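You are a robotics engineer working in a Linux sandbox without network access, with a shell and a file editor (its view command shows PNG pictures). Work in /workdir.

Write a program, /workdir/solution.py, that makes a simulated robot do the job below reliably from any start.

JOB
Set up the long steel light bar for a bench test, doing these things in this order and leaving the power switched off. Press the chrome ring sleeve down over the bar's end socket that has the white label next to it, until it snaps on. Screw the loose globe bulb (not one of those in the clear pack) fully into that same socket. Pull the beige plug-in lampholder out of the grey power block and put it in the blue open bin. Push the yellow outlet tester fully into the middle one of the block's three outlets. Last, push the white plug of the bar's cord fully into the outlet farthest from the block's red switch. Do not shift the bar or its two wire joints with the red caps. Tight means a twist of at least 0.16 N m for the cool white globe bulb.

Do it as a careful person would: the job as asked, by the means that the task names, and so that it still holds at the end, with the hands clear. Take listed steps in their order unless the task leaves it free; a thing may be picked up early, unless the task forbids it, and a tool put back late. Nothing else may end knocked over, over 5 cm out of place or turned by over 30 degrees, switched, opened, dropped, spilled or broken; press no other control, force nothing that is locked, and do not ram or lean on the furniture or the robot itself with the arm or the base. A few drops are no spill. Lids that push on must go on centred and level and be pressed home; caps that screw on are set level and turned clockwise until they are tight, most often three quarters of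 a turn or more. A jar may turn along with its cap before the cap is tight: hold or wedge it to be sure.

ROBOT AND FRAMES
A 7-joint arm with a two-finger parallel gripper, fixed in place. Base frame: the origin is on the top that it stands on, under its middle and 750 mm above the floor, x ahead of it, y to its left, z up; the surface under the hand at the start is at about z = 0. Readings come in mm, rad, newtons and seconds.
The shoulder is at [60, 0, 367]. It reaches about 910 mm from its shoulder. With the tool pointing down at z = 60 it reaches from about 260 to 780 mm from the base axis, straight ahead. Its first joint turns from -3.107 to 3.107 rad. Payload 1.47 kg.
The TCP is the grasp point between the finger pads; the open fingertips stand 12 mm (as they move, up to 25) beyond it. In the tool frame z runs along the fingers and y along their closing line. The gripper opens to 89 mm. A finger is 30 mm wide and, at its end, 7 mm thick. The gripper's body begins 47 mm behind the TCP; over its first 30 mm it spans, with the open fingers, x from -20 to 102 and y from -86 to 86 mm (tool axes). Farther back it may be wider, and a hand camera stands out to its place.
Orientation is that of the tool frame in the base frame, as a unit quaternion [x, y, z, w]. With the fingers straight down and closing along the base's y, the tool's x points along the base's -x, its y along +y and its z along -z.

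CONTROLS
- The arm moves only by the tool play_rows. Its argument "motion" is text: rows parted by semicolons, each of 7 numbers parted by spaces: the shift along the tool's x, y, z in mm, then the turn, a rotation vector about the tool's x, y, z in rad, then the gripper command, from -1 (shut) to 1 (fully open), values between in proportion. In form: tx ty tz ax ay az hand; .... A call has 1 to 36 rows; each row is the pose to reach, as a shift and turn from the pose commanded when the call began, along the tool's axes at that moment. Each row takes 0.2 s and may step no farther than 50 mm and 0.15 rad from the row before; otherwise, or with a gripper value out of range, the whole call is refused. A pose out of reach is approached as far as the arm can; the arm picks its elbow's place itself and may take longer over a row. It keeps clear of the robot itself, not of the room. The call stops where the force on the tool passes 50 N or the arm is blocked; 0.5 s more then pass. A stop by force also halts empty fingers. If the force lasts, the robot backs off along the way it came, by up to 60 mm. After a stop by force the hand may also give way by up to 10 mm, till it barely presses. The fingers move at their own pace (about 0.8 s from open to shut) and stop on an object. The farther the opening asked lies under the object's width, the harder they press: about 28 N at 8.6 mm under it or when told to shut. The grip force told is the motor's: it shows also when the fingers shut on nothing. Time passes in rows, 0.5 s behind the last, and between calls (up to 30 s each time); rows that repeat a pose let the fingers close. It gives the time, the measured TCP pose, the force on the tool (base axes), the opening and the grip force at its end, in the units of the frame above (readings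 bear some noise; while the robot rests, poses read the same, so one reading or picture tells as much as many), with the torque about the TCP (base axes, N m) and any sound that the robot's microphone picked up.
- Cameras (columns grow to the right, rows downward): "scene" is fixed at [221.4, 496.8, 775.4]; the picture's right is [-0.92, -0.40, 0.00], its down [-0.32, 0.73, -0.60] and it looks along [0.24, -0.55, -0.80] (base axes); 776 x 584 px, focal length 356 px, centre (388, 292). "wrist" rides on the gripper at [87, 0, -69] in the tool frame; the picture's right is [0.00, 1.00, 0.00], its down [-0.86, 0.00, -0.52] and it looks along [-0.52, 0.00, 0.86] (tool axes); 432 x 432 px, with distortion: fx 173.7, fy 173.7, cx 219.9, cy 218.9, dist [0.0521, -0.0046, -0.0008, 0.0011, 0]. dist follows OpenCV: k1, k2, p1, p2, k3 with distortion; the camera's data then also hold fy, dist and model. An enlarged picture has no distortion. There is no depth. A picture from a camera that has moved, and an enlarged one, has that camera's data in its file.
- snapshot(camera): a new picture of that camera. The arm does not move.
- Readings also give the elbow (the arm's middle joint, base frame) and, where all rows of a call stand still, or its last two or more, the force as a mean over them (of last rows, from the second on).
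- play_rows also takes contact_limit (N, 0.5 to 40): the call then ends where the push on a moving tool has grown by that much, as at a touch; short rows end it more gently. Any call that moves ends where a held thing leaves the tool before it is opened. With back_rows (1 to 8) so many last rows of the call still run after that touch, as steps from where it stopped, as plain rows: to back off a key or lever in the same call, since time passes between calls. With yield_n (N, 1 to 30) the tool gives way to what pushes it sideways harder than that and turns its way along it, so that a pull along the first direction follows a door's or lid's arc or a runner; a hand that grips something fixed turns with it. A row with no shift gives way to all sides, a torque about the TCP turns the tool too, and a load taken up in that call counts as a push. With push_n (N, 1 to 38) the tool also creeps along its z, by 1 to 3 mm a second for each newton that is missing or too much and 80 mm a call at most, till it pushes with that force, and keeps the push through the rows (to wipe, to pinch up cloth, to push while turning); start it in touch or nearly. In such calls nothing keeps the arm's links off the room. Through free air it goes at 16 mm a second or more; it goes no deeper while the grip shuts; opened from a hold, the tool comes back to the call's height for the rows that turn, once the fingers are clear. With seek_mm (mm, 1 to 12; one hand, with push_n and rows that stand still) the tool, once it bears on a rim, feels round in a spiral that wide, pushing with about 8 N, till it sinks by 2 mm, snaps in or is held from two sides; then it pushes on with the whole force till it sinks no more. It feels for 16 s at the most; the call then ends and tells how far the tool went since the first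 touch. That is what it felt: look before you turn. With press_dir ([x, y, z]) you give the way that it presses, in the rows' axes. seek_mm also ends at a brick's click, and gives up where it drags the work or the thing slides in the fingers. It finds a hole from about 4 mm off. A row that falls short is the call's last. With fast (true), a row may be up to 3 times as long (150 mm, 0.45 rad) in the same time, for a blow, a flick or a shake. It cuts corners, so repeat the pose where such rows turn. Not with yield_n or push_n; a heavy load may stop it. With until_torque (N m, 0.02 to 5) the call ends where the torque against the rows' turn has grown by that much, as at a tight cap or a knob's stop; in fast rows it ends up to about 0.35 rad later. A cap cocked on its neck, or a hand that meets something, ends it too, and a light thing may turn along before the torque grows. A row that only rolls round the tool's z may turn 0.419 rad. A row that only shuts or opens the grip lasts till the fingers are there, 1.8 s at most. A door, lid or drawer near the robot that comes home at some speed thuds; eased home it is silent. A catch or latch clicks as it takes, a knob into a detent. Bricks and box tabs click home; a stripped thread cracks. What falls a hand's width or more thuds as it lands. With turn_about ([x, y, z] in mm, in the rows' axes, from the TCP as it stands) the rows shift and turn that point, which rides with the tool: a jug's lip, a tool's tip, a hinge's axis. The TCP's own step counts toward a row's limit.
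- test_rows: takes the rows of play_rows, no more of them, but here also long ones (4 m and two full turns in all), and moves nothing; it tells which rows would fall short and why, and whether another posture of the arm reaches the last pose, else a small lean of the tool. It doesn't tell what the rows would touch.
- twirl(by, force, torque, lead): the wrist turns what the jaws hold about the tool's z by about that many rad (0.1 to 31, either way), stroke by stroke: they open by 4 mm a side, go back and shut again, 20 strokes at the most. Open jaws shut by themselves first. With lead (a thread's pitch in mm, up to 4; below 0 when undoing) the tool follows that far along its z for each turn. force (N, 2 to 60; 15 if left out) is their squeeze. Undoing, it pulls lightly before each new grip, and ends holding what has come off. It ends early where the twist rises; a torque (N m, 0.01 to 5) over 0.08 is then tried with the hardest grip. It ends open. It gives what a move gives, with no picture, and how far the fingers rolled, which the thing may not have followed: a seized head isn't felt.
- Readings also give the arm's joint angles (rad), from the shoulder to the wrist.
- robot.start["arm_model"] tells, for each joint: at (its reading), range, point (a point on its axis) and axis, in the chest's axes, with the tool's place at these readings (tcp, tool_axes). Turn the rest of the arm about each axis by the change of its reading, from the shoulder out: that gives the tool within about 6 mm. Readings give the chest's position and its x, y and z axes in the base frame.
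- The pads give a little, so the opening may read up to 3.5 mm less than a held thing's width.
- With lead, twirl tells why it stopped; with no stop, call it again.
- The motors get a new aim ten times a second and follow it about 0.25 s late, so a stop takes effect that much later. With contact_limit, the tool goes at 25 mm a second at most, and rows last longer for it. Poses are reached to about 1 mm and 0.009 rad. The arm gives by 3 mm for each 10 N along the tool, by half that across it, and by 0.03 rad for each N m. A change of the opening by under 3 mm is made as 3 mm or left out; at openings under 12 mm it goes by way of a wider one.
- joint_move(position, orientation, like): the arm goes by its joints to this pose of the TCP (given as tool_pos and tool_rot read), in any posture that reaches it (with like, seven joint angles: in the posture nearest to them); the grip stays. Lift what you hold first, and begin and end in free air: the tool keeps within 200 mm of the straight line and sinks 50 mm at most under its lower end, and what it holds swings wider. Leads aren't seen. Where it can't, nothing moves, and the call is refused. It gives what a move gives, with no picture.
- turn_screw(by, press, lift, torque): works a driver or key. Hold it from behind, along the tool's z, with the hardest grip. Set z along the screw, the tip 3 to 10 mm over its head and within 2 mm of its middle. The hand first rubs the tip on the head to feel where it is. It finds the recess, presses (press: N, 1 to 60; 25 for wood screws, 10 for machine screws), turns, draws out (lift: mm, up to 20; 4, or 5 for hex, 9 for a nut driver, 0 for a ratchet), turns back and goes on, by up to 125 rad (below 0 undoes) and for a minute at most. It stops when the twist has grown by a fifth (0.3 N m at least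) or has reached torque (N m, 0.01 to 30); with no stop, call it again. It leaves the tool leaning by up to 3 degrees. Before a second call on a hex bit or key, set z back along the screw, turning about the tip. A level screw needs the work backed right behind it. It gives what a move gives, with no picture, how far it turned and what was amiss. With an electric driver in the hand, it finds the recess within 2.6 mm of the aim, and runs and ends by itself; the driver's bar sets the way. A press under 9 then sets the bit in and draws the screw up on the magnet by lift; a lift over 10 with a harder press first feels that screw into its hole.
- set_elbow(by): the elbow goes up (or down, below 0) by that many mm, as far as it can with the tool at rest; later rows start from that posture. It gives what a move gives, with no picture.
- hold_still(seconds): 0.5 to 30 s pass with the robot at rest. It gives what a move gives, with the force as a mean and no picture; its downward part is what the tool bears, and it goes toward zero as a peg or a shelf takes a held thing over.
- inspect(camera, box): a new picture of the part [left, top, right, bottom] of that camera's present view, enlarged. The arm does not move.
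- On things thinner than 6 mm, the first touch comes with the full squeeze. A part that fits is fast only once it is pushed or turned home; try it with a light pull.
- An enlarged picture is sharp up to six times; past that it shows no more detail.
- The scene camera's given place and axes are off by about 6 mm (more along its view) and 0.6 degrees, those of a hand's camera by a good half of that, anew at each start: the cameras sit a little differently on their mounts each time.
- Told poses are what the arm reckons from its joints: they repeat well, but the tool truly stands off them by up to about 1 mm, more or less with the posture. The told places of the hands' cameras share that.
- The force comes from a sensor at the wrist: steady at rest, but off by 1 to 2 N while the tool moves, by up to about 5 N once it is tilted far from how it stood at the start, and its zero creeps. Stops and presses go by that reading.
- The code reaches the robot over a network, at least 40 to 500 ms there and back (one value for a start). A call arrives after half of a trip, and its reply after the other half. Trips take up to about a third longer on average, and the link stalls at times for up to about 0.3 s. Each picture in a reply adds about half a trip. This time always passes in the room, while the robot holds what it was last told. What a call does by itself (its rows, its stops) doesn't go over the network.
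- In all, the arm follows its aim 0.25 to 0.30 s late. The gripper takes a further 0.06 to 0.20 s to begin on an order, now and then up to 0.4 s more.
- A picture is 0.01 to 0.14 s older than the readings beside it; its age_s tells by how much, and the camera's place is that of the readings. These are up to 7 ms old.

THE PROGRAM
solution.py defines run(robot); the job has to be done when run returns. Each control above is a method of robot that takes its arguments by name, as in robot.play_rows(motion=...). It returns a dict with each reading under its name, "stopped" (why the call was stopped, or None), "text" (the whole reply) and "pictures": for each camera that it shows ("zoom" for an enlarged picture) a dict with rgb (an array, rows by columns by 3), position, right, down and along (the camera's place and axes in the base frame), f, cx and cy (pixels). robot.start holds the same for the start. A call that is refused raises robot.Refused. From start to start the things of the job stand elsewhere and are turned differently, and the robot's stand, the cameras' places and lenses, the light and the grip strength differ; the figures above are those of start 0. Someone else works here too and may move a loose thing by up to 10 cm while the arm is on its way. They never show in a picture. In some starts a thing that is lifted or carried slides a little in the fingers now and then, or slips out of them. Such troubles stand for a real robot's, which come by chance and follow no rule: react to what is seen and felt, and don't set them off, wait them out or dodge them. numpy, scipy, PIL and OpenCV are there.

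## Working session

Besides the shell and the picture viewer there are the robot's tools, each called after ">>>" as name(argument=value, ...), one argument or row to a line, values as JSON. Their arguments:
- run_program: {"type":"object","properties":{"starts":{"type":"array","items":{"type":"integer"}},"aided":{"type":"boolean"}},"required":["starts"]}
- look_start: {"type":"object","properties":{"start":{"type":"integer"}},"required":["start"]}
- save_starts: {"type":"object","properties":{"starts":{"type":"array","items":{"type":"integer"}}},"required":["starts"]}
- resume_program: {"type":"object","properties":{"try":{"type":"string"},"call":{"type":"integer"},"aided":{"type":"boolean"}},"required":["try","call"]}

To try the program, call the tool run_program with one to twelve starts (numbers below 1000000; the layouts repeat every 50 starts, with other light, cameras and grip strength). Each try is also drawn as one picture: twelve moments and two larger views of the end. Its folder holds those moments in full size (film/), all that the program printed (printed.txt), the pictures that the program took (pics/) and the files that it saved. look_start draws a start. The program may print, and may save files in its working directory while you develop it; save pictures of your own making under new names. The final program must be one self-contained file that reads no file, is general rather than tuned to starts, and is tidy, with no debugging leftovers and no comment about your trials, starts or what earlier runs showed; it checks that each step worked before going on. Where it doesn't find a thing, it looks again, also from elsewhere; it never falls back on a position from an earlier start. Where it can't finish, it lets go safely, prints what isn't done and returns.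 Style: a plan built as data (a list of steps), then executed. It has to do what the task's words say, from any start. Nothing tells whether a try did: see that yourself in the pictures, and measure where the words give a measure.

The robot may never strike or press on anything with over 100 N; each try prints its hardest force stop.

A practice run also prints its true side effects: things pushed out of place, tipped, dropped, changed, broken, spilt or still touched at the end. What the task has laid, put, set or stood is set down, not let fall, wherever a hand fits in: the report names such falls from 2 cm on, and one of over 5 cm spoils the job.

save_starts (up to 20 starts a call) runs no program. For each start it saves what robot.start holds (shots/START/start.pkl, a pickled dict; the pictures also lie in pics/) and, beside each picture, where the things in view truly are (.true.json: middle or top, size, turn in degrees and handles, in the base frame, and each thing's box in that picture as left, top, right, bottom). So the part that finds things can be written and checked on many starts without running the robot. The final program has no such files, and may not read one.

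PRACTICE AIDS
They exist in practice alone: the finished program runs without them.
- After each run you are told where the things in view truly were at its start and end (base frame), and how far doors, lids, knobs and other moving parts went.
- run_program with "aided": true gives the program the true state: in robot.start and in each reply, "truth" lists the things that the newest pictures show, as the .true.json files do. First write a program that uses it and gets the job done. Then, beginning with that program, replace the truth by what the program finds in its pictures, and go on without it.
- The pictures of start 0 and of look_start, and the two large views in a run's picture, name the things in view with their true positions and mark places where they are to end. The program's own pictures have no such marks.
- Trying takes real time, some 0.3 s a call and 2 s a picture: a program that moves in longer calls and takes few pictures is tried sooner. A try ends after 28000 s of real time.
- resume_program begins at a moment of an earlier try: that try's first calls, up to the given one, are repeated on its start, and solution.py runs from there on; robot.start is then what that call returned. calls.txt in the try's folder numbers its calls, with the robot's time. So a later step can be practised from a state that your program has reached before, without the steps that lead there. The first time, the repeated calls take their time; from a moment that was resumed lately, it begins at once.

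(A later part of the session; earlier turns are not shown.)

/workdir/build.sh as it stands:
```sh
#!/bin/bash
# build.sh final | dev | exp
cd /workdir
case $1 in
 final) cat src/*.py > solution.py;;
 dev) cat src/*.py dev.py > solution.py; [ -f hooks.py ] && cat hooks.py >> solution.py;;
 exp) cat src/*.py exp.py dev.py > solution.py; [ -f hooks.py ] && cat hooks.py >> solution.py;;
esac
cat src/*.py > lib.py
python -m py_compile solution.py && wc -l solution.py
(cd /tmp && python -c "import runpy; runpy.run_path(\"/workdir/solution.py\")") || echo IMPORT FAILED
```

```bash
cd /workdir && grep -n "trial" src/*.py | cut -c1-170; cat src/5_bench.py
```

```text
src/3_eye.py:150:        """For each trial pose: the edge strength along the outline, its length in view and in all."""
src/3_eye.py:225:    point `pivot`. The search starts with trials `step` apart and narrows down on the `keep` best.
src/3_eye.py:230:    trials = grid(*(np.arange(-np.ceil(r / step), np.ceil(r / step) + 1) * step for r in reach))
src/3_eye.py:234:    def rated(trials):
src/3_eye.py:235:        rotations = Rotation.from_rotvec(trials[:, 3:] @ axes.T / outline.size).as_matrix() @ guess.R
src/3_eye.py:236:        places = guess(pivot) + trials[:, :3] @ axes.T - rotations @ pivot
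src/3_eye.py:239:    scores, leaders = rated(trials)[0], []
src/3_eye.py:241:        leaders.append(trials[scores.argmax()])
src/3_eye.py:242:        scores[np.abs(trials - leaders[-1]).max(axis=1) < 2.5 * step] = -np.inf
src/3_eye.py:247:            trials = leaders[:, None] + step * around
src/3_eye.py:248:            best = rated(trials.reshape(-1, 6))[0].reshape(len(leaders), -1).argmax(axis=1)
src/3_eye.py:249:            leaders = trials[np.arange(len(leaders)), best]


# ---------------------------------------------------------------- looking, taking and laying down

HOVER = 70.0                # how far a thing is lifted to be carried
Hold = namedtuple("Hold", "pose width opening squeeze penalty")     # pose: the tool's, in the thing's frame

# Furniture and clutter as (low corner, high corner, rounding), from the table under the block's origin.
FURNITURE = {
    "wall": ((440, -2000, 0), (900, 2000, 2000), 0),
    "shelf": ((190, -2000, 640), (900, 60, 900), 0),
    "brackets": ((300, -2000, 470), (900, 0, 900), 0),
    "cabinet": ((-400, -1200, 0), (900, -420, 340), 0),
    "mirror": ((335, 205, 0), (900, 1000, 600), 0),
    "lamp": ((142, 801, 400), (142, 1100, 400), 100),
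    "dish": ((265, 5, 0), (435, 75, 42), 0),
    "dish, across": ((315, -45, 0), (385, 125, 42), 0),
    "dish, between": ((283, -27, 0), (417, 107, 42), 0),
    "pen": ((85, -90, 0), (105, 80, 19), 0),
    "screwdriver": ((85, -320, 0), (125, -140, 31), 0),
    "block": ((-31, -250, 0), (31, 79, BLOCK_TOP), 0),
}
LOOKOUTS = [(130, -200), (130, 50), (130, 300), (130, 550), (-130, 570), (-40, 300)]
SPARE_PLACES = [(180, 300), (190, 230), (110, 270), (120, 190), (200, 160), (230, 340), (110, 350), (190, 530)]


def round_holds(height, width, opening, squeeze=0.0, tilts=(0,)):
    """Holds from above for an upright round thing, with the TCP this far over its origin."""
    return [Hold(Pose(height * UP, pointing_down(azimuth, tilt)), width, opening, squeeze, abs(tilt) / 10)
            for tilt in tilts for azimuth in range(0, 360, 20)]


def flat_hold(angle, side, tips, width, opening, roll=0.0, penalty=0.0):
    """A hold across a thing's y, the fingers pointing at an angle from its x toward its z.

    tips is the (x, z) of the fingertips; side puts the camera on one side or the other.
    """
    R = turn([0, 1, 0], -angle)
    pose = Pose((tips[0], 0, tips[1]), axes_from(R[:, 0], side * R[:, 2])).backed(tip_length(width))
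    return Hold(Pose(R=turn([1, 0, 0], roll)) @ pose, width, opening, 0.0, penalty)


def taking(grasp):
    """The tool's way to a grasp and up from it."""
    return [grasp.backed(50).raised(60), grasp.backed(50), grasp, grasp.raised(HOVER)]


def leaving(grasp):
    return taking(grasp)[::-1]


def turned(pose, step=20):
    """A pose in all its turns about the upright."""
    return [Pose(pose.p, turn(UP, yaw) @ pose.R) for yaw in range(0, 360, step)]


def rest_of(thing, pose):
    """Which of its rests a thing is in."""
    return max(thing.rests, key=lambda rest: rest.R[2] @ pose.R[2])


class Bench:
    """The robot at the bench: what it has found there, and how it handles loose things."""

    def __init__(self, robot):
        self.arm = Arm(robot)
        self.eye, self.room = Eye(self.arm), self.arm.room
        self.block = self.floor = self.bar = None
        self.places = {}        # where each loose thing was last seen
        self.laid = []          # the poses that things have been laid down in
        self.missed = []        # the grasps that have failed since the last good one
        self.load = None        # the thing in the hand,
        self.hold = None        # how it was taken,
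        self.held = None        # and its pose in the tool frame

    # Looking

    def go(self, poses):
        """Travels to the best of some (penalty, pose) that the arm finds a way to."""
        self.arm.approach([(cost, [[pose]], pose) for cost, pose in poses], self.arm.width)

    def overlook(self, azimuth):
        """Brings the hand high over the table, at about this azimuth."""
        below = self.arm.kin.shoulder * (1, 1, 0)
        self.go([(abs(aside) / 15 + out / 60 + lower / 60,
                  Pose(below + (334 + out) * level(azimuth + aside) + (311 - lower) * UP,
                       pointing_down(azimuth + aside, 15)))
                 for aside in (0, 10, -10, 20, -20) for out in (0, 60) for lower in (0, 40, 80, 120)])

    def look_at(self, point, distance, slant=10, swing=0):
        """Brings the camera before a point, slanted from the side that lies `swing` off the far one."""
        if not self.load and self.arm.opening < 50:
            self.arm.grip(60)
        azimuth = azimuth_of(point - self.arm.kin.shoulder) + swing
        self.go([(abs(aside) / 60 + abs(over) / 15 + farther / 30,
                  self.eye.pose_to_see(point, distance + farther, azimuth + aside, slant + over))
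                 for aside in range(-150, 181, 30) for over in (0, 10, 20, 30, -15, -30, -45) for farther in (0, 60)])

    def views_of(self, point, distance, radius, slant=10):
        """Enlarged views of a point, for as long as more are asked for: from above, then from two sides."""
        for more, swing in (0, 0), (15, 90), (15, -90):
            with suppress(OutOfReach):
                self.look_at(point, distance, slant + more, swing)
                yield self.eye.zoom(point, radius)

    def lookouts(self, start, height):
        """Brings the camera over a point and then over all the table; yields each point that it looks at."""
        points = sorted((self.floor([x, y, 0]) for x, y in LOOKOUTS), key=lambda point: norm(point - start))
        for point in [start, *points]:
            with suppress(OutOfReach):
                self.look_at(np.r_[point[:2], height], 300)
                yield np.r_[point[:2], height]

    def on_bench(self, point):
        x, y, _ = self.floor.local(point)
        return -330 < x < 320 and -420 < y < 720 and self.room.gap_to("stand", point) > 0

    def note(self, thing, pose):
        """Keeps a thing's place, and keeps the arm clear of it."""
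        self.places[thing.name] = pose
        self.room.put(thing.name, pose, *thing.bulk)

    def forget(self, thing):
        del self.places[thing.name]
        self.room.remove(thing.name)

    def find(self, thing, near):
        """Where a loose thing lies: sought where it was last seen, or near a point, then everywhere."""
        last = self.places.get(thing.name)
        if last and (pose := self.examine(thing, last.p)):
            return pose
        for centre in self.lookouts(near if last is None else last.p, thing.rests[0].p[2]):
            views = [self.eye.zoom(centre, 140)] if thing.colour is BRASS else [self.eye.wide()]
            for match in search(thing, views, centre, 280, self.on_bench)[:2]:
                if match.score > 0.6 * thing.least and (pose := self.examine(thing, match.pose.p)):
                    return pose
        raise Trouble(f"the {thing.name} is not to be found")

    def examine(self, thing, point):
        """A close look from above at what may be the thing; gives its pose or None."""
        for _ in range(2):
            try:
                self.look_at(point, 130 + 1.5 * thing.radius, slant=0)
            except OutOfReach:
                break
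            view = self.eye.zoom(point, thing.radius + 25)
            best = best_of(search(thing, [view], point, 20, self.on_bench))
            if thing is TESTER and best.score > thing.least and (best.score < 0.6 or best.pose.p[2] > 20):
                best = self.study(thing, best.pose.p, view)
            if best.score < thing.least:
                break
            if norm((best.pose.p - point)[:2]) < 22:
                self.note(thing, best.pose)
                return best.pose
            point = best.pose.p
        return None

    def study(self, thing, point, view):
        """Adds views from two sides, for a thing that may stand on end or have fallen onto something."""
        views, point = [view], np.r_[point[:2], 35]
        for swing in 45, -45:
            with suppress(OutOfReach):
                self.look_at(point, 220, 35, swing)
                views.append(self.eye.zoom(point, thing.radius + 35))
        resting = best_of(search(thing, views, point, 20, self.on_bench))
        if resting.score > 0.5:
            return resting
        anyhow = search_anyhow(thing, views, point)
        return anyhow if anyhow.score > 1.2 * resting.score else resting

    def track(self, thing, pose):
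        """The thing's exact pose if it still lies about there; else None."""
        twist = 0 if thing.colour is None else 8
        view = self.eye.zoom(pose.p, thing.radius + 5)
        best = fit(thing.outline, [view], pose, (4, 4, 0, 0, 0, twist), 1.5, keep=2)[0]
        if best.score < 0.75 * thing.least or thing is TESTER and not label_fits(view, best.pose):
            return None
        self.note(thing, best.pose)
        return best.pose

    def stands_in(self, thing, seat):
        """Whether a thing that was let go or lost over a seat is seen to stand in it."""
        last = self.places.get(thing.name)
        if self.load or last is None or norm((last.p - seat.p)[:2]) > 25:
            return False
        self.look_at(seat.p, 190, slant=30)
        view = self.eye.zoom(seat.p, thing.radius + 15)
        best = fit(thing.outline, [view], seat.raised(7), (3, 3, 9, 0, 0, 0), 1.5)[0]
        if best.score < (1.2 if thing is TESTER else 0.7) * thing.least:
            return False
        self.note(thing, best.pose)
        return True

    # Taking

    def pick(self, thing, holds, then=lambda grasp: [], skip=()):
        """Goes to a thing at its noted place and shuts the fingers on it, in the best of some holds.

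        `then` gives the poses that the tool has to reach after the lift.
        """
        arm, pose = self.arm, self.places[thing.name]
        options = [(hold.penalty, [taking(pose @ hold.pose) + then(pose @ hold.pose)], hold) for hold in holds
                   if sum(map((pose @ hold.pose).is_like, self.missed)) < 2]
        self.hold = hold = arm.approach(options, holds[0].opening, [thing.name, *skip])
        self.missed = [*self.missed[-11:], pose @ hold.pose]
        arm.grip(hold.opening)
        for stop in 0, 1:
            arm.line(taking(pose @ hold.pose)[stop])
            pose = self.track(thing, pose)
            if pose is None:
                raise Moved(f"the {thing.name} is no longer where it was")
        way = taking(pose @ hold.pose)
        arm.settle(way[1])
        if arm.line(way[2], stride=8, touch=5) and norm(arm.pose.p - way[2].p) > (7 if thing is PLUG else 3):
            arm.line(way[1])
            raise Moved(f"the fingers met something on the way to the {thing.name}")
        if abs(arm.grip(hold.squeeze) - hold.width) > 4:
            arm.grip(hold.opening)
            arm.line(way[1])
            raise Moved(f"the fingers did not shut on the {thing.name}")
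        self.missed.clear()
        self.room.remove(thing.name)
        self.load, self.hold = thing, hold._replace(width=arm.width)
        self.held = hold.pose.inverse().moved((pose.p - (arm.pose @ hold.pose.inverse()).p) @ arm.pose.R * (1, 0, 1))

    def still_held(self):
        """Tells whether the thing is still in the hand; if not, notes where it was lost."""
        if self.load and self.arm.width < self.hold.width - 4:
            below = (self.arm.pose @ self.held).p * (1, 1, 0)
            self.places[self.load.name], self.load = self.load.rests[0].moved(below), None
        return self.load is not None

    def check_hold(self):
        name = self.load.name
        if not self.still_held():
            raise Trouble(f"the {name} slipped out of the fingers")

    def lift(self, height=HOVER):
        self.arm.line(self.arm.pose.raised(height), stride=20)
        self.check_hold()

    def follow_slide(self):
        """Looks at the held thing, and takes into account how it has slid in the fingers."""
        thing, tool = self.load, self.arm.pose
        view = self.eye.zoom(tool(self.held.p), thing.radius + 5)
        view.clear[:] = 1       # what lies between the fingers is never hidden by them
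        upright = axes_from(-UP, np.cross(UP, tool.R[:, 1]))
        across, tilt = (0, 0) if thing.colour is None else (12, 15)     # a round outline tells neither
        still, straight, tipped = (
            fit(thing.outline, [view], tool @ self.held, (aside, 1, down, 0, tip, 0), 1.5, axes=upright, keep=8)[0]
            for aside, down, tip in ((0, 2, 0), (across, 12, 0), (across, 12, tilt)))
        best = tipped if tipped.score > 1.15 * straight.score else straight
        if best.score < 0.8 * thing.least:
            raise BadHold(f"the {thing.name} does not sit well in the fingers")
        if thing is not TESTER and best.score < 1.35 * still.score:     # only its outline shows a slight slide
            return
        now = tool.inverse() @ best.pose
        now.p[1] = self.held.p[1]
        if best is tipped or norm(now.p - self.held.p) > 2:
            self.held = now

    # Laying down

    def tool_for(self, pose):
        """The tool's pose that puts the held thing in this pose."""
        return pose @ self.held.inverse()

    def tow(self, way):
        """Takes the held thing along straight lines through some poses of the tool."""
        for pose in way:
            stopped = self.arm.line(pose, stride=15)
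            self.check_hold()
            if stopped:
                raise Trouble(f"the {self.load.name} is caught on something")

    def carry(self, targets, then=lambda pose: [], skip=(), lead=HOVER * UP):
        """Takes the held thing over the best of some (penalty, pose), and gives that pose.

        It stops short of that pose by `lead`. `then` gives further ways of the tool that have
        to be open with the thing there.
        """
        options = [(cost, [[self.tool_for(pose).moved(lead), *leaving(self.tool_for(pose))[1:]], *then(pose)], pose)
                   for cost, pose in targets]
        try:
            return self.arm.approach(options, self.hold.opening, skip)
        finally:
            self.check_hold()

    def line_up(self, pose, height):
        """Holds the thing exactly this far over a pose."""
        self.arm.line(self.tool_for(pose).raised(height + 10), stride=20, touch=4)
        self.check_hold()
        self.follow_slide()
        self.arm.settle(self.tool_for(pose).raised(height))

    def touch_down(self, pose, force=2.5, beyond=10):
        """Lowers the thing till it bears; gives how far over the pose that is."""
        tool = self.tool_for(pose)
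        self.arm.line(tool.raised(-beyond), stride=2, touch=force)
        self.check_hold()
        return self.arm.pose.p[2] - tool.p[2]

    def slide_over(self, pose):
        """Brings the thing over a pose at its present height."""
        tool = self.tool_for(pose)
        self.arm.settle(Pose(np.r_[tool.p[:2], self.arm.pose.p[2]], tool.R))

    def sink_into(self, seat, play):
        """Lowers the thing onto a round seat, and tries a little aside for as long as it bears on the rim."""
        lowest = np.inf
        rings = [size * play * level(azimuth) for size in (1, 0.5, 2) for azimuth in range(0, 720, 144)]
        for shift in [0, *rings]:
            self.slide_over(seat.moved(shift))
            height = self.touch_down(seat.moved(shift), force=3)
            if height < 5:
                return
            if height < lowest - 3:
                seat, lowest = seat.moved(shift), height
            self.arm.nudge(5 * UP)
        raise BadHold(f"the {self.load.name} keeps catching on the socket's rim")

    def let_go(self):
        """Opens the fingers and draws them back and up; gives the pose that the thing was left in."""
        arm, pose = self.arm, self.arm.pose @ self.held
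        arm.grip(self.hold.opening)
        self.note(self.load, pose)
        self.load = None
        for stop in leaving(arm.pose)[2:]:
            arm.line(stop, stride=25)
        return pose

    def set_down(self, pose):
        """Lowers the held thing to a pose on the table and leaves it there."""
        thing = self.load
        self.arm.line(self.tool_for(pose).raised(20), stride=20, touch=4)
        self.check_hold()
        self.touch_down(pose)
        self.laid.append(pose)
        left = self.let_go()
        self.note(thing, Pose(np.r_[left.p[:2], pose.p[2]], pose.R))

    def wear(self, pose):
        """A penalty for laying a thing as it has been laid before, which did not get it further."""
        return 2 * sum(map(pose.is_like, self.laid))

    def spare_poses(self, rest):
        """Poses in a rest on the free part of the table, as (penalty, pose)."""
        places = [self.floor([x, y, 0]) for x, y in SPARE_PLACES]
        free = [place for place in places if self.room.gaps(place[None], skip=["table"])[0] > 55]
        return [(i / 5 + self.wear(pose), pose)
                for i, place in enumerate(free) for pose in turned(rest.moved(place), 30)]

    def lay(self, rest, next_holds=()):
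        """Sets the held thing down on a free place, so that one can take it in the next hold."""
        def retaking(pose):
            return [taking(pose @ hold.pose) for hold in next_holds[:1]]

        self.set_down(self.carry(self.spare_poses(rest), retaking))
```

```bash
cd /workdir && sed -i 's/For each trial pose:/For each of some poses:/; s/starts with trials `step` apart/starts with poses `step` apart/; s/\btrials\b/offsets/g' src/3_eye.py && sed -n 220,256p src/3_eye.py && ./build.sh final && awk 'length>120' solution.py | wc -l && grep -c trial solution.py; rm -rf src_v6; cp -r src src_v6; md5sum solution.py
```

```text
def fit(outline, views, guess, reach, step, finest=0.1, axes=np.eye(3), keep=4, pivot=np.zeros(3)):
    """The poses near a guess at which an outline lies best on the pictures' edges, best first.

    reach gives how far to search along and about the three axes, which meet in the thing's
    point `pivot`. The search starts with poses `step` apart and narrows down on the `keep` best.
    """
    scale = np.repeat([1, np.radians(1) * outline.size], 3)
    reach = np.array(reach, float) * scale
    free = reach > 0
    offsets = grid(*(np.arange(-np.ceil(r / step), np.ceil(r / step) + 1) * step for r in reach))
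    around = grid(*((-1, 0, 1) if f else (0,) for f in free))
    around = around[np.count_nonzero(around, axis=1) <= 3]

    def rated(offsets):
        rotations = Rotation.from_rotvec(offsets[:, 3:] @ axes.T / outline.size).as_matrix() @ guess.R
        places = guess(pivot) + offsets[:, :3] @ axes.T - rotations @ pivot
        return scores_of(outline, views, places, rotations, max(0.55 * step, 0.2)), places, rotations

    scores, leaders = rated(offsets)[0], []
    while len(leaders) < keep and scores.max() > -np.inf:
        leaders.append(offsets[scores.argmax()])
        scores[np.abs(offsets - leaders[-1]).max(axis=1) < 2.5 * step] = -np.inf
    leaders = np.array(leaders)
    while step > finest:
        step /= 2
        for _ in range(6):
            offsets = leaders[:, None] + step * around
            best = rated(offsets.reshape(-1, 6))[0].reshape(len(leaders), -1).argmax(axis=1)
            leaders = offsets[np.arange(len(leaders)), best]
            if not around[best].any():
                break
    scores, places, rotations = rated(leaders)
    return [Match(Pose(places[i], rotations[i]), scores[i]) for i in np.argsort(-scores)]


def best_of(matches):
2025 solution.py
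0
0
bf4606d2e05a945d727964793dd08167  solution.py
```

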